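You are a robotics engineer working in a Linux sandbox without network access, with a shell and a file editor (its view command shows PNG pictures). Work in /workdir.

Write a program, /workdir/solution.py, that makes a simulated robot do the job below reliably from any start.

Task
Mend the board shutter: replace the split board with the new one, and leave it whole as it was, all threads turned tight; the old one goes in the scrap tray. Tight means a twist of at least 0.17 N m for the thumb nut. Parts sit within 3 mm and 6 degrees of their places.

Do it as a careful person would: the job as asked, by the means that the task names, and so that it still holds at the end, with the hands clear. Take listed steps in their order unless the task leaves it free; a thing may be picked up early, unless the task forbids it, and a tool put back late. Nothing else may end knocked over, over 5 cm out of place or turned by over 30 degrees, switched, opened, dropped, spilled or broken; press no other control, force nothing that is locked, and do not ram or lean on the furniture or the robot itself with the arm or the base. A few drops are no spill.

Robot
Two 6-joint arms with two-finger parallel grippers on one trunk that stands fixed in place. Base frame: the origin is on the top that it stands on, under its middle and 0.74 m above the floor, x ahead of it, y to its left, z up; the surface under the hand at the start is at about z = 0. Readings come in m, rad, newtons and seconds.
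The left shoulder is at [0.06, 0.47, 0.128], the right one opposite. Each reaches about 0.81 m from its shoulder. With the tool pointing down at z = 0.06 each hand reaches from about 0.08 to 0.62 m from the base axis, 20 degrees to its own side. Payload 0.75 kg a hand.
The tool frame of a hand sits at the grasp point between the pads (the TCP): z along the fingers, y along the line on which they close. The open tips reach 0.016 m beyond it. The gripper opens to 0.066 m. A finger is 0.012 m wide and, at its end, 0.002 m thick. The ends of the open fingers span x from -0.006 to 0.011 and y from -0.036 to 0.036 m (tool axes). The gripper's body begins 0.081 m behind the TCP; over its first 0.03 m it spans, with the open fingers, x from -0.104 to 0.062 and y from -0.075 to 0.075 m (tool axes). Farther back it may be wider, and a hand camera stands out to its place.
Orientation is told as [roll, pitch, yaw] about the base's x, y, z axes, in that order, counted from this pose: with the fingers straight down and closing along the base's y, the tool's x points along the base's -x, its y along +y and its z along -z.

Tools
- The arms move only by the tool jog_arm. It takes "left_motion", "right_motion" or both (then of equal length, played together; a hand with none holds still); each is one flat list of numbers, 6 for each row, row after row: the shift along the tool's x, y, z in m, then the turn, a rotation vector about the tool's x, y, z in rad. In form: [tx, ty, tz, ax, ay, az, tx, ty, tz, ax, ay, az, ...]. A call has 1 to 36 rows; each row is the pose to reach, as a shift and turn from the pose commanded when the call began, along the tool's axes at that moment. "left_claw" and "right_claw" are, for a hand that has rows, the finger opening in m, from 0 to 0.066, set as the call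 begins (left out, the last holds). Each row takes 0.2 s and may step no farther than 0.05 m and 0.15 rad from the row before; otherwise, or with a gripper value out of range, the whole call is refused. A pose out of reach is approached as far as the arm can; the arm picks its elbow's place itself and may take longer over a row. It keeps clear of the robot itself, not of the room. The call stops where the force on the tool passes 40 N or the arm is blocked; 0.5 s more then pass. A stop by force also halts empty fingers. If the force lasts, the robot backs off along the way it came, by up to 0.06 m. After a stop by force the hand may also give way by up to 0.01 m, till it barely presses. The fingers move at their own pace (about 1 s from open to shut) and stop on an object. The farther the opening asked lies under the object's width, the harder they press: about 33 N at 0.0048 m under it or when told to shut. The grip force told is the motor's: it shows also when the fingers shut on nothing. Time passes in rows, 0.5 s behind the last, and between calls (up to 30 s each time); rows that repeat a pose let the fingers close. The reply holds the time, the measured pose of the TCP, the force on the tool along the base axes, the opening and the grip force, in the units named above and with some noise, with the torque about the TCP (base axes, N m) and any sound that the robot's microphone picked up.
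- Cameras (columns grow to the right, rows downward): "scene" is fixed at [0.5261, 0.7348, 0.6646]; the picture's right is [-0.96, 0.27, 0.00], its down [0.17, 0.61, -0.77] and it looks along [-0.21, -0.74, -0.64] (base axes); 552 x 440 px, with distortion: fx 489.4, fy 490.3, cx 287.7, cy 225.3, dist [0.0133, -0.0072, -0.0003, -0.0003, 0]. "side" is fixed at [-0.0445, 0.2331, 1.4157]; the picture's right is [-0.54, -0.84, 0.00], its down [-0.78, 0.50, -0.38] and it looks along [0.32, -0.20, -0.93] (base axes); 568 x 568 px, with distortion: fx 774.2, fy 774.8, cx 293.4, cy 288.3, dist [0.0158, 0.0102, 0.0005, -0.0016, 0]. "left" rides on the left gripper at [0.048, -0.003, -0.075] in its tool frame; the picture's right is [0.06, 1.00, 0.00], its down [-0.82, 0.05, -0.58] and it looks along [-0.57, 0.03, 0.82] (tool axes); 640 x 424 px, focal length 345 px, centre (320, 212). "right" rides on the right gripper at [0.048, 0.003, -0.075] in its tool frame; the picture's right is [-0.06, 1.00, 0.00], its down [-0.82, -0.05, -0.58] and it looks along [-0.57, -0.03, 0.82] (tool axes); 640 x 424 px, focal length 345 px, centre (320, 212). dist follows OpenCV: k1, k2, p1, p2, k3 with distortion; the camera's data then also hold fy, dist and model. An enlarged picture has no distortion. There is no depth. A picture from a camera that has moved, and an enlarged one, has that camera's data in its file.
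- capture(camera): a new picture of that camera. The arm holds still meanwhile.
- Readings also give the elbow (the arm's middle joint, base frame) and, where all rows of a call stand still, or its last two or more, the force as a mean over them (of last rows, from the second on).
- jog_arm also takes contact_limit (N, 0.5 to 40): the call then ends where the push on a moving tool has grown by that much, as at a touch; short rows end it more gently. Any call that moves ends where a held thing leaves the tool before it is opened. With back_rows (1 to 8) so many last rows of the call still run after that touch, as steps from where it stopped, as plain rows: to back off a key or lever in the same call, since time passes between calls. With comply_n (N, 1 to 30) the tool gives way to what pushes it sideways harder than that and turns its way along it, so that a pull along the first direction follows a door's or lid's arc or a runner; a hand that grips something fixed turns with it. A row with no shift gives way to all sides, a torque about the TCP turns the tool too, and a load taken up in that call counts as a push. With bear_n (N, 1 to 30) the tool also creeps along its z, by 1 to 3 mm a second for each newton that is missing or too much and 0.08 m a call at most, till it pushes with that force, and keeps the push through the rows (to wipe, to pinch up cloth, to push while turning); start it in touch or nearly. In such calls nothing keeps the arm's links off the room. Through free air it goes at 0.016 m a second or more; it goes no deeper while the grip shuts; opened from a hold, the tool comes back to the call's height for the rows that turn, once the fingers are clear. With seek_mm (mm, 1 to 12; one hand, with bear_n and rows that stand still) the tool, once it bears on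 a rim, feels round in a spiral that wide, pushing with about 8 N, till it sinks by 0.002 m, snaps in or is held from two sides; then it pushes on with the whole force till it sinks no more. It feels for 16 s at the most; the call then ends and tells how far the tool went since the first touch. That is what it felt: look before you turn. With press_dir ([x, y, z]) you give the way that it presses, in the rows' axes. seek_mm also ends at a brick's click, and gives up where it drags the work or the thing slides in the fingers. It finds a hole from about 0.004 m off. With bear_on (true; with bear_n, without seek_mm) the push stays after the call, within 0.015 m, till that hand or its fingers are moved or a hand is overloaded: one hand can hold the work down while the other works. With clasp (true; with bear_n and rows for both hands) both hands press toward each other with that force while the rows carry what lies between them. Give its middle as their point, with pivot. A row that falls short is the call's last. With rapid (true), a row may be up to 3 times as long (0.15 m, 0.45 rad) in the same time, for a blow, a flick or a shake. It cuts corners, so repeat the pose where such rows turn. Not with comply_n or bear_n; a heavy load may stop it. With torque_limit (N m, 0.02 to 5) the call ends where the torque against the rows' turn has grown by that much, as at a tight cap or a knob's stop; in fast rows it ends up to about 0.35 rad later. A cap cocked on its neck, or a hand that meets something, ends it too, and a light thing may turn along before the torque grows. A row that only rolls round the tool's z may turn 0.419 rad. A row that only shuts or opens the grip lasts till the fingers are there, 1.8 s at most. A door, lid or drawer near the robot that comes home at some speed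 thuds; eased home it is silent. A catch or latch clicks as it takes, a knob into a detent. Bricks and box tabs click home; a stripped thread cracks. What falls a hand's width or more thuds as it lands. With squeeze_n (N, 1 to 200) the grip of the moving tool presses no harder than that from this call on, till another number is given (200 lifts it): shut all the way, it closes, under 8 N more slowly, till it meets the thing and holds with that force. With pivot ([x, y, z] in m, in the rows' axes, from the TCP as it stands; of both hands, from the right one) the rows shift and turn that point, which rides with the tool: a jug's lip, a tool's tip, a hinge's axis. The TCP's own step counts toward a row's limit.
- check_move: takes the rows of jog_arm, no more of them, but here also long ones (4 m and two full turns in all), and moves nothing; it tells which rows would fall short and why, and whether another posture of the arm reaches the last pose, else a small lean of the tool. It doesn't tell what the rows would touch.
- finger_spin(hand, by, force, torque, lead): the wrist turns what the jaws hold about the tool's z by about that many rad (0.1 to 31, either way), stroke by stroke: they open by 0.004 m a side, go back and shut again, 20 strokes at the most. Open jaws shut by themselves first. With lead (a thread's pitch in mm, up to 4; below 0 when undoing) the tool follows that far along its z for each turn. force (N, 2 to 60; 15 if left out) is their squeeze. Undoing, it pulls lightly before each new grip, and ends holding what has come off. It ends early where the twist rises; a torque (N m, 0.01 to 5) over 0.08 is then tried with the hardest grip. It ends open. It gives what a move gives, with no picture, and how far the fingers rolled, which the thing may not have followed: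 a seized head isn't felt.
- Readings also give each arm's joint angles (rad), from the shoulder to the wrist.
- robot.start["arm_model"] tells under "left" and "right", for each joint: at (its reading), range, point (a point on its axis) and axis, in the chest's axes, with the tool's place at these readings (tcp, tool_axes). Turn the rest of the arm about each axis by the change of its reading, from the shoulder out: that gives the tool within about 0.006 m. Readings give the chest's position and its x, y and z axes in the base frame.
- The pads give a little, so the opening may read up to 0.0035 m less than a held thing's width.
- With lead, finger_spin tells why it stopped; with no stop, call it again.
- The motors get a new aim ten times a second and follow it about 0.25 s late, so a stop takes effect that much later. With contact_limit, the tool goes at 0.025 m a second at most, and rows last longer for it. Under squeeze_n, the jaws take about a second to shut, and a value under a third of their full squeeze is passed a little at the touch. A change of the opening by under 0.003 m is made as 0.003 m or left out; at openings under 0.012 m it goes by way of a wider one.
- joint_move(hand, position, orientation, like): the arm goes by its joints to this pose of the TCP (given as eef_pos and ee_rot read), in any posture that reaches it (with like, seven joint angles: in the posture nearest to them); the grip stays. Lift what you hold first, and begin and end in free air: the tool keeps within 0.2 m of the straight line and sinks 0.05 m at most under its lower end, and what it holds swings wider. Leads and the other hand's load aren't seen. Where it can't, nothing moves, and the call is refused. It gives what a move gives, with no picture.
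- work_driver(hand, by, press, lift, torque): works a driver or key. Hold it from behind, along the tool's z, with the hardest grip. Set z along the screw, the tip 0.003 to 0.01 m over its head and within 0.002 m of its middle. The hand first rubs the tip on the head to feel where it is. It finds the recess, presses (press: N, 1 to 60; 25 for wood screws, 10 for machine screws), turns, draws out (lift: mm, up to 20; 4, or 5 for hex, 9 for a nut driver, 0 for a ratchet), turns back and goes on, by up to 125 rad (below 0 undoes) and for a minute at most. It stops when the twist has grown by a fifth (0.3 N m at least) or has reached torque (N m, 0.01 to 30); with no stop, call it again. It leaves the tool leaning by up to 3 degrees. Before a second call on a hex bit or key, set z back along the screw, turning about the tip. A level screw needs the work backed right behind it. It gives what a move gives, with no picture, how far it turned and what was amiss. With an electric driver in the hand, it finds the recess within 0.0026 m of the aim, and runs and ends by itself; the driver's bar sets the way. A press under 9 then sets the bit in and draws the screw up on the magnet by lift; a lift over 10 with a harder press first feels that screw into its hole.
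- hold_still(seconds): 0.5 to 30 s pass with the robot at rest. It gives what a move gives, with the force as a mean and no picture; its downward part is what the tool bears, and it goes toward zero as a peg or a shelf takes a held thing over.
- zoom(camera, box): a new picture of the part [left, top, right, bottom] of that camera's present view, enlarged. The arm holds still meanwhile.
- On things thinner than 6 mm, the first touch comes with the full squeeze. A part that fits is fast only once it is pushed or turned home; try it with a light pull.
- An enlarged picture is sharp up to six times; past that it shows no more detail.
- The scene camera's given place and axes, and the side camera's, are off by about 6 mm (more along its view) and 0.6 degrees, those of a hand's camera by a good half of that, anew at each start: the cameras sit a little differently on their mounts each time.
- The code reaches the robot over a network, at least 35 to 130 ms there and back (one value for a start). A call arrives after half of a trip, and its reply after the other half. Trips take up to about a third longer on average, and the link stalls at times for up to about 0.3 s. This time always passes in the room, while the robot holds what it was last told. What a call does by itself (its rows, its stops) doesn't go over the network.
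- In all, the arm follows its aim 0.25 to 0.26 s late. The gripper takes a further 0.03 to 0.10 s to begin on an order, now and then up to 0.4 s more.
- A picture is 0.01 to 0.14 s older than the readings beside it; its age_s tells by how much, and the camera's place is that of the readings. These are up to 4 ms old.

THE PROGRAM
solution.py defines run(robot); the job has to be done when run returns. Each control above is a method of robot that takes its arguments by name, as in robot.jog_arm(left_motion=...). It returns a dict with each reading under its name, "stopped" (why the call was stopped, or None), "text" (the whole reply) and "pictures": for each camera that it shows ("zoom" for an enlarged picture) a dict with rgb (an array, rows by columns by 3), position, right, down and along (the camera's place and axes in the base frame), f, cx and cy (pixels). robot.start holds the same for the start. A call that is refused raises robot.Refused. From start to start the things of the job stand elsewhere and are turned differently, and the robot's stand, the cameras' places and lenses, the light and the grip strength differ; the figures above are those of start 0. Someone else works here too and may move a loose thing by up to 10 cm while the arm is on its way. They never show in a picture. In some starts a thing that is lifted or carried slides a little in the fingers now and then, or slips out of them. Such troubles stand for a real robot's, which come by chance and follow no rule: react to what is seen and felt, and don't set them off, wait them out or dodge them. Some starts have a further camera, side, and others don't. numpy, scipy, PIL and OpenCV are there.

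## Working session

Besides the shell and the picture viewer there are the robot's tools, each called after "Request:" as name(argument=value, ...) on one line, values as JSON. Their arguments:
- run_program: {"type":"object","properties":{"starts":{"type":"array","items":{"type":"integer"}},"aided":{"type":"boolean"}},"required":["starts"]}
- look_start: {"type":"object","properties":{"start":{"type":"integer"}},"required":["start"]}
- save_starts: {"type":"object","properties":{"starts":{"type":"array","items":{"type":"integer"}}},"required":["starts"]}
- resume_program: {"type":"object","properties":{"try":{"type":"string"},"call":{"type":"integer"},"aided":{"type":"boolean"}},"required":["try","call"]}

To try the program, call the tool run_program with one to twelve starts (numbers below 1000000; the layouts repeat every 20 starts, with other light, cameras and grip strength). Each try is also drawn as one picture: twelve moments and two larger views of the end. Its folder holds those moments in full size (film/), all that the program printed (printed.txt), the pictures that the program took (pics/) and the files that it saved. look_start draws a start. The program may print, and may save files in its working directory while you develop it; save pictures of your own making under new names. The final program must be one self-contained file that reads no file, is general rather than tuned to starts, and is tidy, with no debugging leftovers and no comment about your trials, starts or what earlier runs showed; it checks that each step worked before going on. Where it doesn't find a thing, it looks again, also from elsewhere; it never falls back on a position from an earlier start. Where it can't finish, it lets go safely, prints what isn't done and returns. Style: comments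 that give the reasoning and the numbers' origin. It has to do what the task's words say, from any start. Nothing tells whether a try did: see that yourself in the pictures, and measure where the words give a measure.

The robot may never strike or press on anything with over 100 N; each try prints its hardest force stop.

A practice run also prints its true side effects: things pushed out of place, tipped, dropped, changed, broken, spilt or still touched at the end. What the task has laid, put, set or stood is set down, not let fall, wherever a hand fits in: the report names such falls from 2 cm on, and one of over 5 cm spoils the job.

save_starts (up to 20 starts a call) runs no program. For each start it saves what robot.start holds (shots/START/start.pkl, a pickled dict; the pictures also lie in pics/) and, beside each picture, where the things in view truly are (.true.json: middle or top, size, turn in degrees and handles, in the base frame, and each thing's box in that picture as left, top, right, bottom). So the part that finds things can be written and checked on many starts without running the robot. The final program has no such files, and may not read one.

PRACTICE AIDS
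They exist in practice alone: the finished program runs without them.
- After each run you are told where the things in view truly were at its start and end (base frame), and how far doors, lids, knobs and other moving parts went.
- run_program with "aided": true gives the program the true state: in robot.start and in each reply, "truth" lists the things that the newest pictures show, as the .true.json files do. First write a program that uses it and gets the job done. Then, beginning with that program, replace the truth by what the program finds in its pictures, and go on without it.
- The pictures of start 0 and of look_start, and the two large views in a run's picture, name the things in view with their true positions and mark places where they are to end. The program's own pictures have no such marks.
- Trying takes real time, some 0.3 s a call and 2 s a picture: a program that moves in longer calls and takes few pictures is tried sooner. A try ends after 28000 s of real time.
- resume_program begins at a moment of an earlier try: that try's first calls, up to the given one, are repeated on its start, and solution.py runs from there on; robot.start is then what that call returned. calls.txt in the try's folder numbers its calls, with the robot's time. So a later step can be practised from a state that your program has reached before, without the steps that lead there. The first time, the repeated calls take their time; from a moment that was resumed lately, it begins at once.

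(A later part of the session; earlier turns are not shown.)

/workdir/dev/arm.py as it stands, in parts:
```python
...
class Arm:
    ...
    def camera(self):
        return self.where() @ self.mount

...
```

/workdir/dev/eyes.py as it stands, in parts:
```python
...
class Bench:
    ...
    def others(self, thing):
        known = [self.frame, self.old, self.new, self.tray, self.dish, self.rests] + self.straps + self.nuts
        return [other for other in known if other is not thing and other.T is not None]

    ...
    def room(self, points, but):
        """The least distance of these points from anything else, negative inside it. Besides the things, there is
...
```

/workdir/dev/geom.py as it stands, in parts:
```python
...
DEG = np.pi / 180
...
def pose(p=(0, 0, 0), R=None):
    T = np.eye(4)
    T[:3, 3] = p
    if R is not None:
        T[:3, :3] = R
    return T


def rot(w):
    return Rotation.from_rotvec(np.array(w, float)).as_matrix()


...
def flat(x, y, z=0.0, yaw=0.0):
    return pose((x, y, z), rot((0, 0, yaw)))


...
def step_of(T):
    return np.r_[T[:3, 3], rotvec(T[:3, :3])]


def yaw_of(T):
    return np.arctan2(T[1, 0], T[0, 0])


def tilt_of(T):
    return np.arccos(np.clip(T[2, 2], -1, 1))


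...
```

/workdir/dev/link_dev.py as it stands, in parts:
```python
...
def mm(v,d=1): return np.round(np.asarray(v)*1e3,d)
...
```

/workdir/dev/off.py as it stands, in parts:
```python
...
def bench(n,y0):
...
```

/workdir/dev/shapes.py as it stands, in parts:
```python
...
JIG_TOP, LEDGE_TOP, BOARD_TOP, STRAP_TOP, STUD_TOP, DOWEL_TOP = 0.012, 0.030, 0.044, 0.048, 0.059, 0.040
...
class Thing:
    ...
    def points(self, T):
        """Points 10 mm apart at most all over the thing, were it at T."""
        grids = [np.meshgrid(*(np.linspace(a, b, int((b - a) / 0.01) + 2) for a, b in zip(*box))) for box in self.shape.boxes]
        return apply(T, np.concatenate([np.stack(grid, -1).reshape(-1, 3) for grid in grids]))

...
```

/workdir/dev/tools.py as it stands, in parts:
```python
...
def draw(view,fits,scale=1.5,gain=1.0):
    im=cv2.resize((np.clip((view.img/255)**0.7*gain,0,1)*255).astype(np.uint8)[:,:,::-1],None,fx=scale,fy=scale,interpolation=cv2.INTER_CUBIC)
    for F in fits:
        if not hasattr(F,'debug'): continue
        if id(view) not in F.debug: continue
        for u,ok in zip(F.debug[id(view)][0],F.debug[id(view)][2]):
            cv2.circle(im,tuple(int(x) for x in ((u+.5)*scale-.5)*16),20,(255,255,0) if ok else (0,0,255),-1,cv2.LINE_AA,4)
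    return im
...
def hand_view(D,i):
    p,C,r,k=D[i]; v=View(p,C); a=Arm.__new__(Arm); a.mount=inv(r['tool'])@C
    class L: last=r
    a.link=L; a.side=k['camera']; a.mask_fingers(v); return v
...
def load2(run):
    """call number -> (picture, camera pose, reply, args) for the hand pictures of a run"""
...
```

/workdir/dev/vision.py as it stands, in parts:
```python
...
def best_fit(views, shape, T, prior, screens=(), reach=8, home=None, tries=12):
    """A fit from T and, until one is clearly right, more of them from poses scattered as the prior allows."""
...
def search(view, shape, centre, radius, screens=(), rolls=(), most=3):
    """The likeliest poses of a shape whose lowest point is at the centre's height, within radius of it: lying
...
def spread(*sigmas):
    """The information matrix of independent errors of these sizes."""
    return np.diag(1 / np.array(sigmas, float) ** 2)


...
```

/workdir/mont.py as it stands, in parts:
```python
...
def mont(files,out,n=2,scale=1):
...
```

```bash
cd /workdir; cat dev/job.py
```

```text
from dev.eyes import *


# ---------------------------------------------------------------- finding, taking and putting down

CLEARANCE = 0.013  # under a carried thing: a moving arm sags by up to 5 mm, and the tips may reach 4 mm lower
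LEAN = 35 * DEG  # leaning farther, the gripper's body would hang as low as the fingers
TRIES = 8  # at moving one part, falls and all


class Hands(Bench):

    def rest_pose(self, arm):
        """Straight ahead of the shoulder, where the arm is out of the other's way and its elbow off the wall."""
        return arm.base @ tool_at(0.27, 0.44 * arm.sign, 0.2)

    def go(self, arm, H, claw=None):
        """Take the empty hand to H, with the other hand out of its way."""
        for other in self.arms:
            if other is not arm and not near(other.where(), self.rest_pose(other), 0.05, np.pi):
                self.fly(other, self.rest_pose(other))
        self.fly(arm, H, claw)

    def fly(self, arm, H, claw=None):
        """Go up, across 20 mm over the highest thing on the bench, and down to H."""
        here = arm.where()
        if np.linalg.norm((H - here)[:2, 3]) < 0.008:
            return arm.move(H, 0.02, claw)
        top = max(thing.points(thing.T)[:, 2].max() for thing in self.others(None)) + 0.02
        up, over = (raised(T, max(top - apply(T, hand_points(OPEN))[:, 2].min(), 0)) for T in (here, H))
        # By way of the mean heading, so that the wrist never turns the short way round through its stop.
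        middle = tool_at(*(up + over)[:3, 3] / 2, (heading(up) + heading(over)) / 2)
        legs = ((here, up, 0.015), (up, middle, 0.035), (middle, over, 0.035), (over, H, 0.02))
        arm.follow([T for leg in legs for T in between(*leg)], claw)

    def look_from(self, x, y, side=None):
        """A picture from as near to over that spot as the hand on its side (or on this one) gets with ease."""
        arm = self.arms[0 if (y if side is None else side) > 0.02 else 1]
        shifts = [(dx, dy) for dx in np.arange(-8, 5) * 0.025 for dy in np.arange(-6, 7) * 0.025]
        for dx, dy in sorted(shifts, key=np.linalg.norm):
            H = tool_at(x + dx, y + dy, 0.22)
            q = arm.posture(H)
            if q is not None and q[2] > 0.6 and arm.elbow_out(q) < 0.015:  # the elbow still bent, and off the wall
                self.go(arm, H, OPEN)
                break
        return arm, self.look(arm)

    def find(self, thing):
        """Look for a thing round its last known place, and then all over the bench. A loose part may lie any way
        up, and it takes pictures from several sides to tell how."""
        spots = [(x, y) for y in (0.32, 0.11, -0.11, -0.32) for x in (0.15, -0.06)]
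        if thing.T is not None:
            spots = [thing.T[:2, 3]] + sorted(spots, key=lambda spot: np.linalg.norm(thing.T[:2, 3] - spot))
        loose = bool(thing.shape.rolls)
        for x, y in spots:
            # The camera looks ahead, so it stands short of the spot.
            stands = ((-0.1, -0.04), (-0.1, 0.04), (0, 0)) if loose else ((-0.03, 0),)
            arms, views = zip(*(self.look_from(x + dx, y + dy, y) for dx, dy in stands))
            levels = (0.016, BOARD_TOP) if loose else (JIG_TOP,)
            if self.adopt(thing, self.sightings(views, thing, (x, y), 0.17, levels, loose)):
                if thing in self.nuts:
                    close = arms[-1].look_closer(views[-1], thing.middle())
                    self.link.note(cam=close.camera, tool=arms[-1].where(), things={t.name: t.T for t in self.others(None)})  # dev
                    level = thing.middle()[2] - 0.01
                    self.adopt(thing, self.sightings([close], thing, thing.middle(), 0.02, [level], loose))
                self.link.say('FOUND', thing.name, mm(step_of(thing.T)))  # dev
                return
        raise Trouble('the %s is nowhere to be seen' % thing.name)

    def landing(self, thing, goal, hold):
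        """The tool's pose that puts a thing with this hold at its goal. If it was taken lying on its side, that is
        too much of a lean; then it is turned part of the way, and rights itself when it is let go."""
        H = goal @ inv(hold)
        if lean_of(H) > LEAN:
            about = pose(apply(goal, (0, 0, thing.shape.top / 2)))
            H = about @ pose(R=rot(unit(np.cross(H[:3, 2], (0, 0, -1))) * (lean_of(H) - LEAN))) @ inv(about) @ H
            H = raised(H, goal[2, 3] - thing.points(H @ hold)[:, 2].min())
        return H

    def choose(self, thing, goal):
        """The arm and grip that take the thing to its goal best: with room for the fingers at both ends, with
        little lean and turn of the hand, and with the elbow well bent."""
        options = []
        for grip in thing.shape.grips:
            start, end = grip.aim(thing.T), self.landing(thing, goal, inv(grip.T))
            if lean_of(start) < 50 * DEG:
                hand = np.r_[hand_points(grip.opening), hand_points(grip.width)]
                squeeze = sum(max(1 - self.room(apply(H, hand), thing) / MM, 0) for H in (start, end))
                cost = grip.cost + 0.7 * squeeze + 0.5 * abs(wrap(heading(start) - heading(end)))
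                cost += 10 * max(lean_of(start) - LEAN, 0) + 6 * lean_of(goal @ grip.T)
                options.append((cost, grip, start, end))
        best = (np.inf, None, None)
        for cost, grip, start, end in sorted(options, key=lambda option: option[0]):
            for arm in self.arms if cost < best[0] else ():
                postures = [arm.posture(H) for T in (start, end) for H in (T, backed(T, 0.04))]
                if all(q is not None for q in postures):
                    stretch = max(1 - 0.5 * q[2] for q in postures)
                    best = min(best, (cost + stretch, arm, grip), key=lambda choice: choice[0])
        if best[1] is None:
            raise Trouble('the %s is out of reach' % thing.name)
        self.link.say('  chose', best[1].side, 'cost %.2f' % best[0], 'grip', thing.shape.grips.index(best[2]), mm(best[2].T[:3, 3]), 'lean', round(lean_of(best[2].aim(thing.T)) / DEG), round(lean_of(goal @ best[2].T) / DEG), 'room', mm(self.room(apply(best[2].aim(thing.T), hand_points(best[2].opening)), thing)))  # dev
        return best[1:]

    def approach(self, thing, goal):
        """Bring an open hand round the thing, having seen from close above that it is still there."""
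        for _ in range(5):
            arm, grip = self.choose(thing, goal)
            planned = grip.aim(thing.T)
            self.go(arm, backed(planned, 0.04), grip.opening)
            if not self.confirm(self.look(arm), thing):
                self.find(thing)
            elif near(planned, grip.aim(thing.T), 0.008, 0.1):
                aim = grip.aim(thing.T)
                arm.move(backed(aim, 0.015), 0.015)
                arm.settle(backed(aim, 0.015), (0.001, 0.001, 0.002, 0.015, 0.015, 0.015), 3)
                arm.move(aim, 0.005)
                arm.settle(aim, (0.0015, 0.0015, 0.001, 0.015, 0.015, 0.02), 2)
                self.link.say('at', thing.name, mm(step_of(inv(aim) @ arm.where())), arm.force.round(1))  # dev
                arm.grasp = grip
                return arm
        raise Trouble('the %s could not be seen well enough to take it' % thing.name)

    def lift(self, arm, thing):
        """Lift what the fingers have shut on clear of its surroundings."""
        # Shutting has centred it between the pads; along them it sits where it lay.
        x, _, z = apply(inv(arm.where()), arm.grasp.aim(thing.T)[:3, 3])
        arm.held = thing
        arm.hold = arm.first_hold = pose((x, 0, z)) @ inv(arm.grasp.T)
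        self.check_grip(arm)
        arm.take_weight(thing.shape.weight)
        rise = CLEARANCE - min(self.headroom(thing.points(thing.T), thing), 0)
        arm.move(raised(arm.where(), rise), 0.004)
        self.link.say('lifted', thing.name, 'by', mm(rise), mm(arm.where()[:3, 3]), arm.gap, arm.reading('grip_force'), arm.force.round(1))  # dev
        self.shaken()
        self.check_grip(arm)

    def carry(self, arm, H):
        """Carry the held thing slowly to above the tool's pose H, low over what lies under it: if it slips, it
        neither falls far nor tumbles."""
        thing = arm.held
        way = [arm.where()] + between(arm.where(), H, 0.012)
        hand = hand_points(arm.gap)
        needs = [T[2, 3] - min(self.headroom(thing.points(T @ arm.hold), thing),
                               self.headroom(apply(T, hand), thing) + 0.004) for T in way]
        heights = [max(needs[max(i - 3, 0):i + 4]) + CLEARANCE for i in range(len(way))]
        stops = way[:1] + [raised(T, z - T[2, 3]) for T, z in zip(way, heights)]
        arm.follow([T for leg in zip(stops, stops[1:]) for T in between(*leg, 0.015)])
        arm.track()
        self.link.say('carried', thing.name, mm(thing.T[:3, 3]), arm.gap, mm(heights[::3], 0))  # dev
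        self.check_grip(arm)

    def let_go(self, arm):
        """Ease off, open the fingers and draw back."""
        arm.held = None
        arm.jog([arm.q] * 2, arm.grasp.opening)
        arm.move(backed(arm.where(), 0.04), 0.008)
        self.shaken()

    def set_down(self, arm):
        """Carry the held thing to its resting place, lower it until something bears it, and let go."""
        thing = arm.held
        self.carry(arm, self.landing(thing, thing.rest, arm.hold))
        self.look(arm)
        aim = self.landing(thing, thing.rest, arm.hold)
        arm.press(aim, 0.003, 0.005, (0.0015, 0.0015, 0.0015, 0.015, 0.015, 0.015))
        for _ in range(5):
            # The soft arm stays behind its aim only where something holds it up.
            short = arm.where()[2, 3] - arm.model(arm.q + arm.lead)[2, 3]
            self.link.say('down', mm(step_of(inv(aim) @ arm.where())), 'short', mm(short), arm.force.round(1))  # dev
            if short > 0.006 or self.link.last['stopped']:
                break
            arm.sink(0.004)
        arm.track()
        self.let_go(arm)
        thing.T = levelled(thing.T)


# ---------------------------------------------------------------- the job

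THREAD = 6.0 * 2 * np.pi  # a nut's turn from the thread's start to its seat: 6 mm at a pitch of 1 mm
NUT_FREE = STRAP_TOP + 0.006  # a nut's height there
FLAT = np.pi / 4  # the nut grips like an octagon, so the pads meet flats again after each eighth of a turn
STROKE = 7 * FLAT  # the most that the wrist's range allows
TIGHT = 0.33  # N m read: 0.17 is asked, the wrist's friction adds up to 0.1, and a reading is 0.03 unsure


class Job(Hands):

    def shift(self, thing, goal, deliver, done):
        """Take a part and deliver it, until a picture shows that this is done. One that slips is taken up anew."""
        for attempt in range(TRIES):  # dev
            arm = self.approach(thing, goal())
            try:
                if self.on_stud(thing):
                    self.undo(arm, thing)
                else:
                    arm.set_fingers(0)
                    self.lift(arm, thing)
                if self.look(arm).shows_held and lean_of(thing.rest @ inv(arm.hold)) < 0.2:
                    deliver(arm)
                else:
                    self.link.say('ODD hold')  # dev
                    self.set_down(arm)
                if not self.confirm(self.look(arm), thing):
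                    self.link.say('NOT CONFIRMED', thing.name)  # dev
                    self.find(thing)
            except Lost as why:  # dev
                self.link.say('LOST', thing.name, why)  # dev
                self.let_go(arm)
                self.find(thing)
            if done(thing):
                return
        raise Trouble('the %s would not go where it belongs' % thing.name)

    # ---- putting a part aside

    def put_aside(self, thing):
        if thing.support is not self.frame:
            self.find(thing.support)
        self.shift(thing, lambda: thing.rest, self.set_down, self.lies_aside)

    def lies_aside(self, thing):
        if thing is self.old:  # on the tray's floor, within its walls
            self.find(self.tray)
            self.link.say('in tray', mm(np.abs(apply(inv(self.tray.T), thing.points(thing.T))).max(0)))  # dev
            return (np.abs(apply(inv(self.tray.T), thing.points(thing.T))) < (0.051, 0.1925, 0.027)).all()
        if thing in self.nuts:
            return np.linalg.norm((thing.T - thing.rest)[:3, 3]) < 0.008 and tilt_of(thing.T) < 0.1
        if near(thing.T, thing.rest, 0.02, 0.15):
            return True
        self.find(thing.support)  # it may have been moved
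        return False

    # ---- fitting a part over its pins

    def thread_on(self, arm, tips, depth):
        """Bring the held part down over its studs or dowels, whose tips stand at that height, at least so deep.
        The holes have about 0.9 mm of play, and the hand lands within some 0.6 mm; so it may take a few tries,
        and the later ones go round the place in rings. If none does it, the part is laid aside for a new grip."""
        thing = arm.held
        self.carry(arm, thing.place @ inv(arm.hold))
        rings = [r * np.array((np.cos(a), np.sin(a))) for r in (0.0008, 0.0015) for a in np.arange(6) * 2.1 + r * 600]
        yaw = 0.05 if thing in self.nuts else 0.004
        for offset in [(0, 0)] * 3 + rings:
            view = self.look(arm)
            if thing in self.nuts:
                close = arm.look_closer(view, thing.middle())
                self.measure_hold(arm, close)
                self.link.note(cam=close.camera, tool=arm.where()); self.link.show(close, close.fits, 'close')  # dev
            rim = pose((*offset, tips - thing.place[2, 3])) @ thing.place
            arm.press(rim @ inv(arm.hold), 0.003, 0.007, (0.0005, 0.0005, 0.001, 0.012, 0.012, yaw))
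            arm.track()
            self.link.say('PRESSED', thing.name, 0, mm(step_of(inv(rim) @ thing.T)), arm.force.round(1))  # dev
            if thing.T[2, 3] > tips - depth - 0.001:
                arm.sink(0.005)
                arm.track()
                self.link.say('  sunk', mm(step_of(inv(rim) @ thing.T)), arm.force.round(1))  # dev
            self.check_grip(arm)
            self.shaken()
            if thing.T[2, 3] < tips - depth:
                return True
            arm.move(raised(rim, 0.008) @ inv(arm.hold), 0.005)
        self.set_down(arm)
        return False

    def seat(self, arm):
        """Thread the held board or strap on, and push it down to its place."""
        thing = arm.held
        if self.thread_on(arm, DOWEL_TOP if thing is self.new else STUD_TOP, 0.003):
            goal = pose(np.r_[thing.T[:2, 3], thing.place[2, 3]], thing.place[:3, :3])
            arm.move(raised(goal, -0.003) @ inv(arm.hold), 0.004)
            self.link.say('seated', thing.name, mm(step_of(inv(thing.place) @ arm.where() @ arm.hold)), arm.force.round(1))  # dev
            self.let_go(arm)
            thing.T = goal

    def in_place(self, thing):
        """The task allows 3 mm and 6 degrees; a part that isn't right down on its pins shows by a smaller tilt."""
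        return near(thing.place, thing.T, 0.003, 3 * DEG)

    def fit_part(self, thing):
        self.shift(thing, lambda: thing.place, self.seat, self.in_place)

    # ---- the nuts

    def on_stud(self, thing):
        miss = np.abs(thing.T - thing.place)[:3, 3]
        return thing in self.nuts and (miss < (0.004, 0.004, 0.01)).all() and tilt_of(thing.T) < 0.2

    def regrip(self, arm, nut, twist):
        """Open, turn the wrist to this twist, and centre the hand on the nut again."""
        arm.roll(twist, arm.grasp.opening)
        x, y, z = arm.grasp.aim(nut.T)[:3, 3]
        arm.settle(tool_at(x, y, z, heading(arm.where())), (0.0015, 0.0015, 0.0015, 0.02, 0.02, 0.05), 2)

    def turn(self, arm, nut, twist, claw=None, **options):
        """Turn the nut by the wrist. It rises or sinks by 1 mm a turn, between the thread's ends."""
        before = arm.twist
        stopped = arm.roll(twist, claw, **options)['stopped']
        self.check_grip(arm)
        nut.turned += arm.twist - before
        z = np.clip(nut.T[2, 3] - (arm.twist - before) / (2 * np.pi) * MM, STRAP_TOP, NUT_FREE)
        nut.T = flat(*nut.place[:2, 3], z)
        self.link.say('  stroke', 'turned %.2f' % nut.turned, mm(arm.where()[:3, 3] - nut.T[:3, 3]), arm.gap, arm.reading('ft_torque')[2], arm.force.round(1))  # dev
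        return stopped

    def undo(self, arm, nut):
        """Turn a nut off its stud, with a stroke to spare, and lift it."""
        home = arm.twist
        nut.turned, nut.tight = THREAD, False
        while nut.turned > -0.9 * STROKE:
            self.regrip(arm, nut, STROKE / 2)
            if self.turn(arm, nut, -STROKE / 2, 0):
                raise Lost('the nut does not turn')
        self.lift(arm, nut)
        arm.roll(home)

    def screw_on(self, arm):
        """Set the held nut on its thread's start, and turn it down to its seat and tight."""
        nut = arm.held
        if not self.thread_on(arm, STUD_TOP, 0.0028):
            return
        home = arm.twist
        arm.held = None
        nut.T, nut.turned = raised(nut.place, NUT_FREE - STRAP_TOP), 0.0
        self.turn(arm, nut, STROKE / 2, stride=0.3, touching=True)  # still pressing, so that the thread takes
        arm.jog([arm.q])
        while not nut.tight and nut.turned < THREAD + STROKE:
            self.regrip(arm, nut, arm.twist - FLAT * int((arm.twist + STROKE / 2 + 0.1) / FLAT))
            # A stop on torque comes 0.25 s late, so the last 1.2 rad before the seat are turned slowly.
            fast = np.clip(arm.twist + THREAD - 1.2 - nut.turned, arm.twist + 0.01, STROKE / 2)
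            seated = self.turn(arm, nut, fast, 0, torque_limit=0.12)
            while not seated and arm.twist < STROKE / 2 - 0.1:
                seated = self.turn(arm, nut, min(arm.twist + 3, STROKE / 2), stride=0.1, torque_limit=0.08)
            if seated:
                self.tighten(arm, nut)
        self.regrip(arm, nut, home)
        arm.move(raised(arm.where(), 0.04), 0.01)
        self.shaken()

    def tighten(self, arm, nut):
        """Creep on until the twist is there. On its seat the nut gets there within 0.3 rad."""
        if arm.twist > 2.0:  # too near the wrist's stop
            self.regrip(arm, nut, arm.twist - 4 * FLAT)
            arm.set_fingers(0)
        before = arm.twist
        trace = []  # dev
        while not nut.tight and arm.twist + arm.lead[5] * arm.chain.spin < before + 0.8:
            arm.creep(0.05)
            nut.tight = abs(arm.reading('ft_torque')[2]) > TIGHT
            trace.append((arm.twist * 1e3, arm.lead[5] * arm.chain.spin * 1e3, abs(arm.reading('ft_torque')[2]) * 1e3, arm.gap * 1e4, np.linalg.norm((arm.where() - nut.T)[:2, 3]) * 1e4))  # dev
        self.link.say('tight', nut.name, '\n', np.round(np.array(trace).T).astype(int))  # dev
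        nut.turned += arm.twist - before
        arm.jog([arm.q])

    def screwed_down(self, nut):
        """Tight within a turn of where the seat should be, and seen there. A nut that binds sooner is cocked."""
        return nut.tight and nut.turned > THREAD - 2 * np.pi and np.linalg.norm((nut.T - nut.place)[:3, 3]) < 0.003

    def fit_nut(self, nut):
        self.shift(nut, lambda: nut.place, self.screw_on, self.screwed_down)

    # ---- from start to end

    def find_shutter(self):
        """Find the shutter to some 15 mm from the room's cameras or, failing that, from the hands'."""
        for arm in self.arms:
            arm.move(self.rest_pose(arm), 0.035)
        for spot in (None, (0.25, 0.15), (0.25, -0.15), (0.35, 0.2), (0.35, -0.2)):
            if spot:
                arm = self.arms[spot[1] < 0]
                arm.move(tool_at(*spot, 0.28), 0.035)
                views = [arm.look()]
                arm.move(self.rest_pose(arm), 0.035)
            else:
                views = self.room_views()
            # The hands' cameras are up to 6 degrees off their readings, those of the room less than one.
            prior = spread(0.02, 0.02, 0.01, 0.07, 0.07, 0.1) if spot else spread(0.02, 0.02, 0.002, 0.01, 0.01, 0.1)
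            finds = [fit([view], self.frame.shape, T, prior, (), 15 if spot else 4)
                     for view in views for T in search(view, self.frame.shape, np.array((0.35, 0, 0)), 0.3)]
            best = max(finds, key=lambda found: found.merit, default=None)
            if best: self.link.say('shutter', '%.2f' % best.share, best.count, mm(step_of(best.T)))  # dev
            if best and best.count > 100 and best.share > 0.4:  # the straps, not yet known, hide a third of it
                return flat(*best.T[:2, 3], 0, wrap(yaw_of(best.T), np.pi))
        raise Trouble('the shutter is nowhere to be seen')

    def survey(self):
        """Find the shutter roughly, then exactly with each hand, and then the other things."""
        base = inv(self.find_shutter())
        for arm in self.arms:
            arm.base = base
            arm.doubt((0, 0, 0), (0.015, 0.015, 0.001), (0.001, 0.001, 0.02))
        self.frame.T = np.eye(4)
        for thing in [self.old] + self.straps + self.nuts:
            thing.T = thing.place
        views = []
        for arm in self.arms:
            pictures = (self.link.call('capture', camera=arm.side)['pictures'] for _ in range(3))
            if not (arm.find_mount(self.link.robot.start['pictures']) or any(map(arm.find_mount, pictures))):
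                raise Trouble('the %s camera does not show its fingers' % arm.side)
            stands = ((-0.1, 0.07), (-0.05, 0.1), (-0.12, 0.13))
            if not any(self.look_from(x, y * arm.sign)[1].shows_shutter for x, y in stands):
                raise Trouble('the %s camera does not show the shutter' % arm.side)
            views += [self.look_from(x, y * arm.sign)[1] for x, y in ((0.13, 0.23), (-0.03, 0.3))]
        for thing, level in ((self.tray, JIG_TOP), (self.new, 0.024), (self.dish, JIG_TOP), (self.rests, JIG_TOP)):
            if not self.adopt(thing, [f for view in views for f in self.sightings([view], thing, (0.05, 0), 0.4, [level])]):
                self.find(thing)
            self.link.say('found', thing.name, mm(step_of(thing.T)))  # dev
        self.new.spot = levelled(self.new.T)

    def steps(self):
        steps = [('find the shutter and its parts', self.survey)]
        steps += [('take off the ' + part.name, self.put_aside, part) for part in self.nuts + self.straps]
        steps += [('put the split board in the scrap tray', self.put_aside, self.old)]
        steps += [('fit the ' + part.name, self.fit_part, part) for part in [self.new] + self.straps[::-1]]
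        return steps + [('fit and tighten the ' + nut.name, self.fit_nut, nut) for nut in self.nuts[::-1]]

    def withdraw(self, arm):
        """Put down what the hand may still hold, and take it clear of the work."""
        if arm.held:
            try:
                self.set_down(arm)
            except (Trouble, Lost):
                self.let_go(arm)
        if self.frame.T is not None:
            self.fly(arm, self.rest_pose(arm), OPEN)
```

```bash
cd /workdir; cat dev/run_dev.py dev/off.py dev/tools.py ed.py rep.py mont.py; cat dev/cfg.json
```

```text
from dev.job import *
import traceback, json
def run(robot):
    cfg=json.load(open('/workdir/dev/cfg.json'))
    job=None; done=0
    key='/workdir/ck/%.2f_%.4f.pkl'
    def name(r): return key%(r['time'],r['left_eef_pos'][0]+r['right_eef_pos'][1]+r['left_wrist_force'][0])
    def things(): return [job.frame,job.old,job.new,job.tray,job.dish,job.rests]+job.straps+job.nuts
    if robot.start['time']>1:
        st=pickle.load(open(name(robot.start),'rb')); done=st['done']
        robot.start.update(arm_model=st['start']['arm_model']); robot.start['pictures']=dict(st['start']['pictures'])
        job=Job(robot); job.link.n=st['n']
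        for a,s in zip(job.arms,st['arms']):
            a.chain.__dict__.update(s.pop('chain')); a.__dict__.update(s)
        for t,s in zip(things(),st['things']): t.T=s['T']; t.turned=s['turned']; t.tight=s['tight']
        job.new.spot=st['things'][2]['spot']
    else: job=Job(robot)
    def keep(k):
        st=dict(done=k,n=job.link.n,start=dict(arm_model=robot.start['arm_model'],pictures={c:0 for c in robot.start['pictures']}),
            arms=[{k:v for k,v in a.__dict__.items() if k not in('link','chain','held','grasp','drive')}|{'chain':dict(a.chain.__dict__)} for a in job.arms],
            things=[dict(T=t.T,turned=t.turned,tight=t.tight,spot=t.spot) for t in things()])
        pickle.dump(st,open(name(job.link.last),'wb'))
    # practice falls: open the fingers somewhere along a carry
    rng=np.random.default_rng(int(abs(robot.start['left_eef_pos'][0])*1e4)+cfg['seed']); left={}
    carry=job.carry
    def dropping(arm,H):
        kind=type(arm.held.shape).__name__
        if left['n']>0 and rng.random()<cfg['p'][kind] and lean_of(H)<0.2:
            left['n']-=1
            def drive(goals,claw=None):
                del arm.drive
                P=np.array([arm.model(q)[:2,3] for q in goals]); s=np.linalg.norm(P-P[0],axis=1); at=rng.random()*s[-1]
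                k=max(int(np.searchsorted(s,at)),1); f=(at-s[k-1])/max(s[k]-s[k-1],1e-9) if k<len(s) else 0
                Arm.drive(arm,goals[:k]+[goals[k-1]+np.clip(f,0,1)*(goals[min(k,len(s)-1)]-goals[k-1])])
                job.link.say('DROP',arm.held.name,mm(step_of(arm.where()@arm.hold)))
                arm.jog([arm.q]*2,arm.grasp.width+0.005); arm.jog([arm.q],0)
                if goals[k+1:k+3]: Arm.drive(arm,goals[k+1:k+3])
            arm.drive=drive
        carry(arm,H)
    job.carry=dropping
    try:
        for k,(what,step,*args) in enumerate(job.steps()):
            if k<done: continue
            if k>=cfg['until']: break
            if k: keep(k)
            left['n']=cfg['drops']
            job.link.say('=====',k,what,'cpu %.0f'%time.process_time())
            step(*args)
        for arm in job.arms: job.withdraw(arm)
        print('done at',job.link.last['time'])
    except Exception as e:
        job.link.say(traceback.format_exc()); print('FAILED',what,repr(e))
    finally:
        job.link.save()
"""offline helpers"""
from dev.job import *
from dev.tools import load2, hand_view, draw
from mont import mont
import pickle,time,io
class FakeRobot:
    def __init__(s,n): s.start=pickle.load(open(f'/workdir/shots/{n%20}/start.pkl','rb'))
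def bench(n,y0):
    import os; cwd=os.getcwd(); os.chdir('/tmp/dry'); job=Job(FakeRobot(n)); os.chdir(cwd)
    job.link.say=lambda *a: print(*a); job.link.show=lambda *a: None
    for a in job.arms: a.base=inv(flat(0.3,y0))
    job.frame.T=np.eye(4)
    for t in [job.old]+job.straps+job.nuts: t.T=t.place
    job.tray.T=flat(.17,.235,.012); job.dish.T=flat(0,-.31,.012); job.rests.T=flat(0,.325,.012); job.new.T=job.new.spot=flat(.171,-.22,.024)
    return job
import pickle
from dev.vision import *
from mont import mont
def draw(view,fits,scale=1.5,gain=1.0):
    im=cv2.resize((np.clip((view.img/255)**0.7*gain,0,1)*255).astype(np.uint8)[:,:,::-1],None,fx=scale,fy=scale,interpolation=cv2.INTER_CUBIC)
    for F in fits:
        if not hasattr(F,'debug'): continue
        if id(view) not in F.debug: continue
        for u,ok in zip(F.debug[id(view)][0],F.debug[id(view)][2]):
            cv2.circle(im,tuple(int(x) for x in ((u+.5)*scale-.5)*16),20,(255,255,0) if ok else (0,0,255),-1,cv2.LINE_AA,4)
    return im
def read_pose(r,h): return pose(r[h+'_eef_pos'],Rotation.from_euler('xyz',r[h+'_ee_rot']).as_matrix()@DOWN)
def cam_pose(p):
    u,_,vt=np.linalg.svd(np.c_[p['right'],p['down'],p['along']]); return pose(p['position'],u@vt)
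def load(run):
    log=pickle.load(open(f'runs/{run}/log.pkl','rb')); out={}
    for i,(n,k,r) in enumerate(log):
        if i and r['pictures'] and 'cam' in r: out[i]=(list(r['pictures'].values())[0],r['cam'],r,k)
    return out
def ortho_img(pic,C,z,x0,x1,y0,y1,res,grid=.01,gain=1.):
    v=View(pic,C); X,Y=np.meshgrid(np.arange(x0,x1,res),np.arange(y1,y0,-res))
    uv=v.project(apply(inv(C),np.stack([X,Y,0*X+z],-1)))
    im=cv2.remap(v.img,uv.astype(np.float32),None,cv2.INTER_CUBIC); im=(np.clip(np.maximum(im/255,0)**.7*gain,0,1)*255).astype(np.uint8)[:,:,::-1].copy()
    o=im.copy()
    for x in np.arange(np.ceil(x0/grid),x1/grid):
        u=int(round((x*grid-x0)/res)); cv2.line(o,(u,0),(u,9999),(255,255,0),1)
        if x%2==0: cv2.putText(im,'%d'%round(x*grid*1e3),(u-10,12),0,.4,(255,255,255))
    for y in np.arange(np.ceil(y0/grid),y1/grid):
        u=int(round((y1-y*grid)/res)); cv2.line(o,(0,u),(9999,u),(255,255,0),1)
        if y%2==0: cv2.putText(im,'%d'%round(y*grid*1e3),(0,u+4),0,.4,(255,255,255))
    return cv2.addWeighted(im,.8,o,.2,0)

from dev.arm import *
def hand_view(D,i):
    p,C,r,k=D[i]; v=View(p,C); a=Arm.__new__(Arm); a.mount=inv(r['tool'])@C
    class L: last=r
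    a.link=L; a.side=k['camera']; a.mask_fingers(v); return v
np.set_printoptions(suppress=True,linewidth=200)
def mm(v,d=1): return np.round(np.asarray(v)*1e3,d)
def sig(F,prior): return mm(np.sqrt(np.diag(np.linalg.inv(F.info+prior))),2)
import glob
def load2(run):
    """call number -> (picture, camera pose, reply, args) for the hand pictures of a run"""
    log=pickle.load(open(f'runs/{run}/log.pkl','rb')); out={}
    files=sorted(f for f in glob.glob(f'runs/{run}/pics/*.png') if not f.split('/')[-1].startswith('000'))
    k=0
    for i,(n,a,r) in enumerate(log):
        for c,p in r['pictures'].items():
            f=files[k]; k+=1
            assert c in f,(c,f)
            if 'cam' in r: out[i+1]=(Lazy(p,f),r['cam'],r,a)
    return out,log
class Lazy(dict):
    def __init__(s,p,f): dict.__init__(s,p); s.f=f
    def __missing__(s,k): return cv2.imread(s.f)[:,:,::-1]
def ed(f,*pairs):
    p='/workdir/dev/'+f+'.py'; t=open(p).read()
    for a,b in zip(pairs[::2],pairs[1::2]):
        if isinstance(a,tuple):
            assert t.count(a[0])==1,(f,a[0],t.count(a[0])); i=t.index(a[0]); j=t.index(a[1],i) if a[1] else len(t); t=t[:i]+b+t[j:]
        else:
            assert t.count(a)==1,(f,a,t.count(a)); t=t.replace(a,b)
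    open(p,'w').write(t)
"""Short report of the runs that match a glob: oddities only."""
import sys,re,glob,numpy as np
def arr(s): return np.array(s.split(),float)
for d in sorted(glob.glob('runs/'+sys.argv[1]+'*'),key=lambda d:(d[:8],int(d.split('start')[-1].split('_')[0]))):
    try: L=open(d+'/out.txt').read().split('\n')
    except Exception: print(d,'no log'); continue
    print('#####',d,open(d+'/printed.txt').read().strip()[-150:])
    tries={}
    for l in L:
        odd=False
        if m:=re.search(r'confirm .*? (\d\.\d\d) (\d+) change \[(.*?)\]',l): odd=float(m[1])<.72 or np.abs(arr(m[3])[:3]).max()>3.5
        elif m:=re.search(r'hold .*? (\d\.\d\d) (\d+) change \[(.*?)\]',l): odd=float(m[1])<.72 or np.abs(arr(m[3])[:3]).max()>2 or abs(arr(m[3])[4])>45
        elif m:=re.search(r'fix \w+ (\d\.\d\d) (\d+) px (\S+) surprise \[(.*?)\]',l): odd=(float(m[1])<.7 and int(m[2])>20) or (np.abs(arr(m[4])).max()>2.5 and float(m[3])<15)
        elif m:=re.search(r'PRESSED (.*?) (\d+) \[',l): tries[m[1]]=tries.get(m[1],0)+1
        elif '   !' in l: odd='torque grew' not in l
        elif re.search(r'LOST|NOT |NO |Trouble|Error|ODD',l): odd=True
        if odd: print(l[:int(sys.argv[2]) if len(sys.argv)>2 else 190])
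    print('presses',list(tries.values()))
import sys, cv2, numpy as np
def mont(files,out,n=2,scale=1):
    ims=[cv2.imread(f) if isinstance(f,str) else f for f in files]
    H=max(i.shape[0] for i in ims); W=max(i.shape[1] for i in ims)
    P=[]
    for f,i in zip(files,ims):
        p=np.zeros((H,W,3),np.uint8); p[:i.shape[0],:i.shape[1]]=i
        if isinstance(f,str): cv2.putText(p,f.split('/')[-1][:-4],(4,H-8),0,0.6,(255,255,255),2)
        P.append(p)
    while len(P)%n: P.append(np.zeros((H,W,3),np.uint8))
    m=np.vstack([np.hstack(P[i:i+n]) for i in range(0,len(P),n)])
    if scale!=1: m=cv2.resize(m,None,fx=scale,fy=scale,interpolation=cv2.INTER_AREA if scale<1 else cv2.INTER_CUBIC)
    cv2.imwrite(out,m)
if __name__=='__main__':
    mont(sys.argv[3:],'v/m.png',int(sys.argv[1]),float(sys.argv[2]))
{"seed":0,"p":{"Nut":0,"Strap":0,"Board":0},"drops":1,"until":99}
```

```bash
cd /workdir; cat > /tmp/a.py <<'E'
from dev.off import *
D,log=load2('013_start5'); views=[hand_view(D,i) for i in(198,200,202)]
print([k for k in D if k>185])
for v in views: print(mm(v.camera[:3,3]))
mont([draw(v,[],1.3) for v in views],'v/m.png',2)
E
python3 - < /tmp/a.py; tail -30 runs/013_start5/out.txt | cut -c1-200; ls runs/013_start5 | head -20
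```

```text
[187, 194, 198, 200, 202, 204, 206, 208, 210, 213, 215, 217, 219, 221, 223]
[-76.1 193.5 291.3]
[-33.7 122.1 294.9]
[-159.3  117.7  288.4]
223 t509 Traceback (most recent call last):
  File "solution.py", line 1155, in put_aside
    self.set_down(arm, support.T @ spot)
    ~~~~~~~~~~~~~^^^^^^^^^^^^^^^^^^^^^^^
  File "solution.py", line 1145, in set_down
    self.carry(arm, goal)
    ~~~~~~~~~~^^^^^^^^^^^
  File "solution.py", line 1124, in carry
    self.check_grip(arm)
    ~~~~~~~~~~~~~~~^^^^^
  File "solution.py", line 916, in check_grip
    raise Lost('the %s is not in the fingers' % thing.name)
<run_path>.Lost: the left strap is not in the fingers

During handling of the above exception, another exception occurred:

Traceback (most recent call last):
  File "solution.py", line 1401, in run
    step(*args)
    ~~~~^^^^^^^
  File "solution.py", line 1163, in put_aside
    self.recover(thing)
    ~~~~~~~~~~~~^^^^^^^
  File "solution.py", line 1178, in recover
    self.find(thing)
    ~~~~~~~~~^^^^^^^
  File "solution.py", line 1067, in find
    raise Trouble('the %s is nowhere to be seen' % thing.name)
<run_path>.Trouble: the left strap is nowhere to be seen

calls.txt
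film
film.png
log.pkl
out.txt
ov
ov_007_look.jpg
ov_009_look.jpg
ov_011_look.jpg
ov_014_look.jpg
ov_016_look.jpg
ov_018_look.jpg
ov_018_scan_new_board.jpg
ov_018_scan_nut_dish.jpg
ov_018_scan_scrap_tray.jpg
ov_021_look.jpg
ov_023_look.jpg
ov_025_look.jpg
ov_025_scan_strap_rests.jpg
ov_028_confirm_near_right_nut.jpg
```

View /workdir/v/m.png

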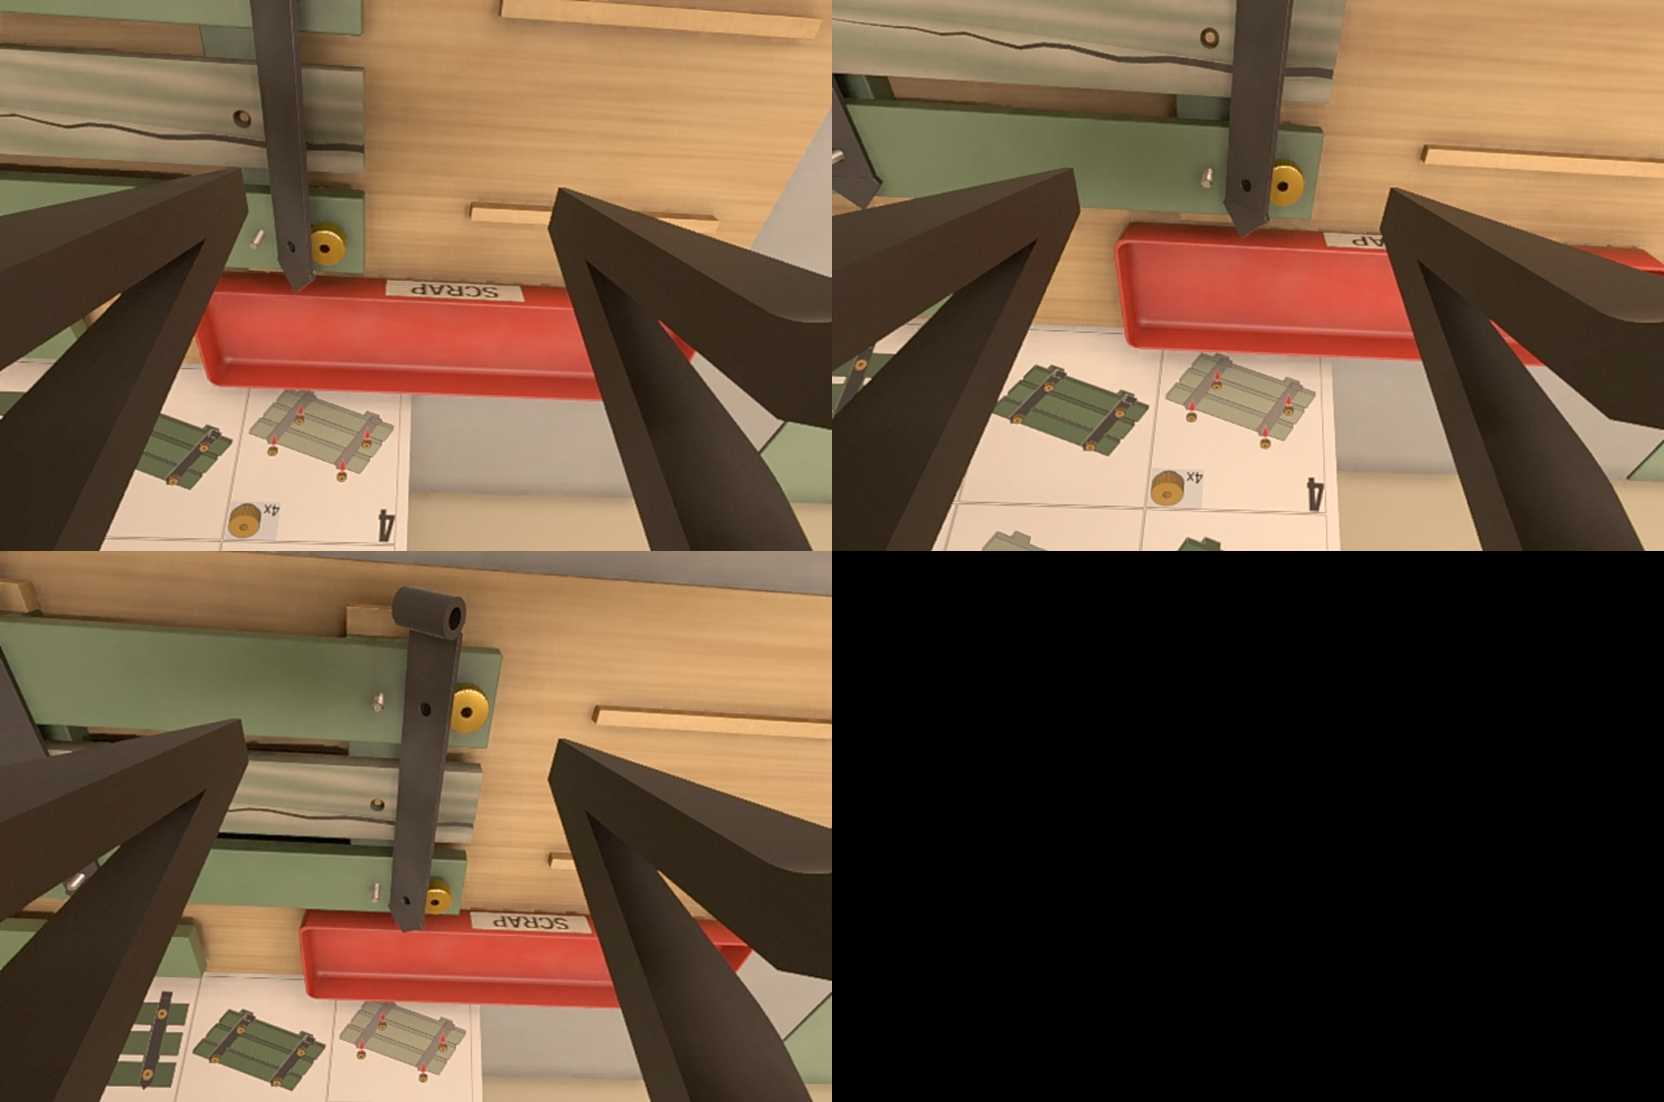

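```bash
cd /workdir; cat > /tmp/a.py <<'E'
from dev.off import *
job=bench(5,-.055)
for t in job.nuts: t.T=flat(t.place[0,3],np.sign(t.place[1,3])*.148,BOARD_TOP)
D,log=load2('013_start5'); views=[hand_view(D,i) for i in(198,200,202)]
t=job.straps[0]
prior=spread(0.02, 0.02, 0.012, .2,.2, 0.1)
for roll in(.4,.6,.8):
    f=best_fit(views,t.shape,pose((0,.128,.053),rot((roll,0,0))),prior*10,job.others(t),15); print(roll,f.share,f.count,f.least,mm(step_of(f.T)),mm(job.room(t.points(f.T),t)))
for v in views:
    print('view')
    for T in search(v,t.shape,np.r_[0,.19,BOARD_TOP],.17,job.others(t),t.shape.rolls)[:6]: print('  ',mm(T[:3,3],0),round(yaw_of(T)/DEG),round(tilt_of(T)/DEG))
mont([draw(v,[f],1.3) for v in views],'v/m.png',2)
E
python3 - < /tmp/a.py
```

```text
0.4 0.9517241379310345 276 41.86860889850608 [  0.1 131.4  54.2 690.9 -10.9 -17.4] -1.4
0.6 0.9586206896551724 278 41.84309929031759 [ -0.  131.4  54.5 701.3 -10.  -17.9] -1.3
0.8 0.9586206896551724 278 40.92636074500804 [ -0.1 131.4  54.7 709.8  -9.5 -18.3] -1.2
view
   [102. 202.  59.] 91 57
   [105. 166.  59.] -87 57
   [105. 193.  59.] -89 57
   [105. 193.  62.] -89 86
   [105. 214.  59.] 87 57
   [102. 166.  62.] -87 86
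view
   [24. 28. 62.] -87 86
   [30. 67. 62.] 87 86
   [33. 25. 62.] -87 86
   [36. 70. 62.] 93 86
   [36. 25. 59.] -91 57
   [30. 67. 59.] 89 57
view
   [168. 166.  59.] 89 57
   [168. 139.  59.] -91 57
   [168. 166.  59.] -91 57
   [168.  67.  59.] -91 57
   [ 99. 169.  59.] 87 57
   [168.  88.  59.] 89 57
```

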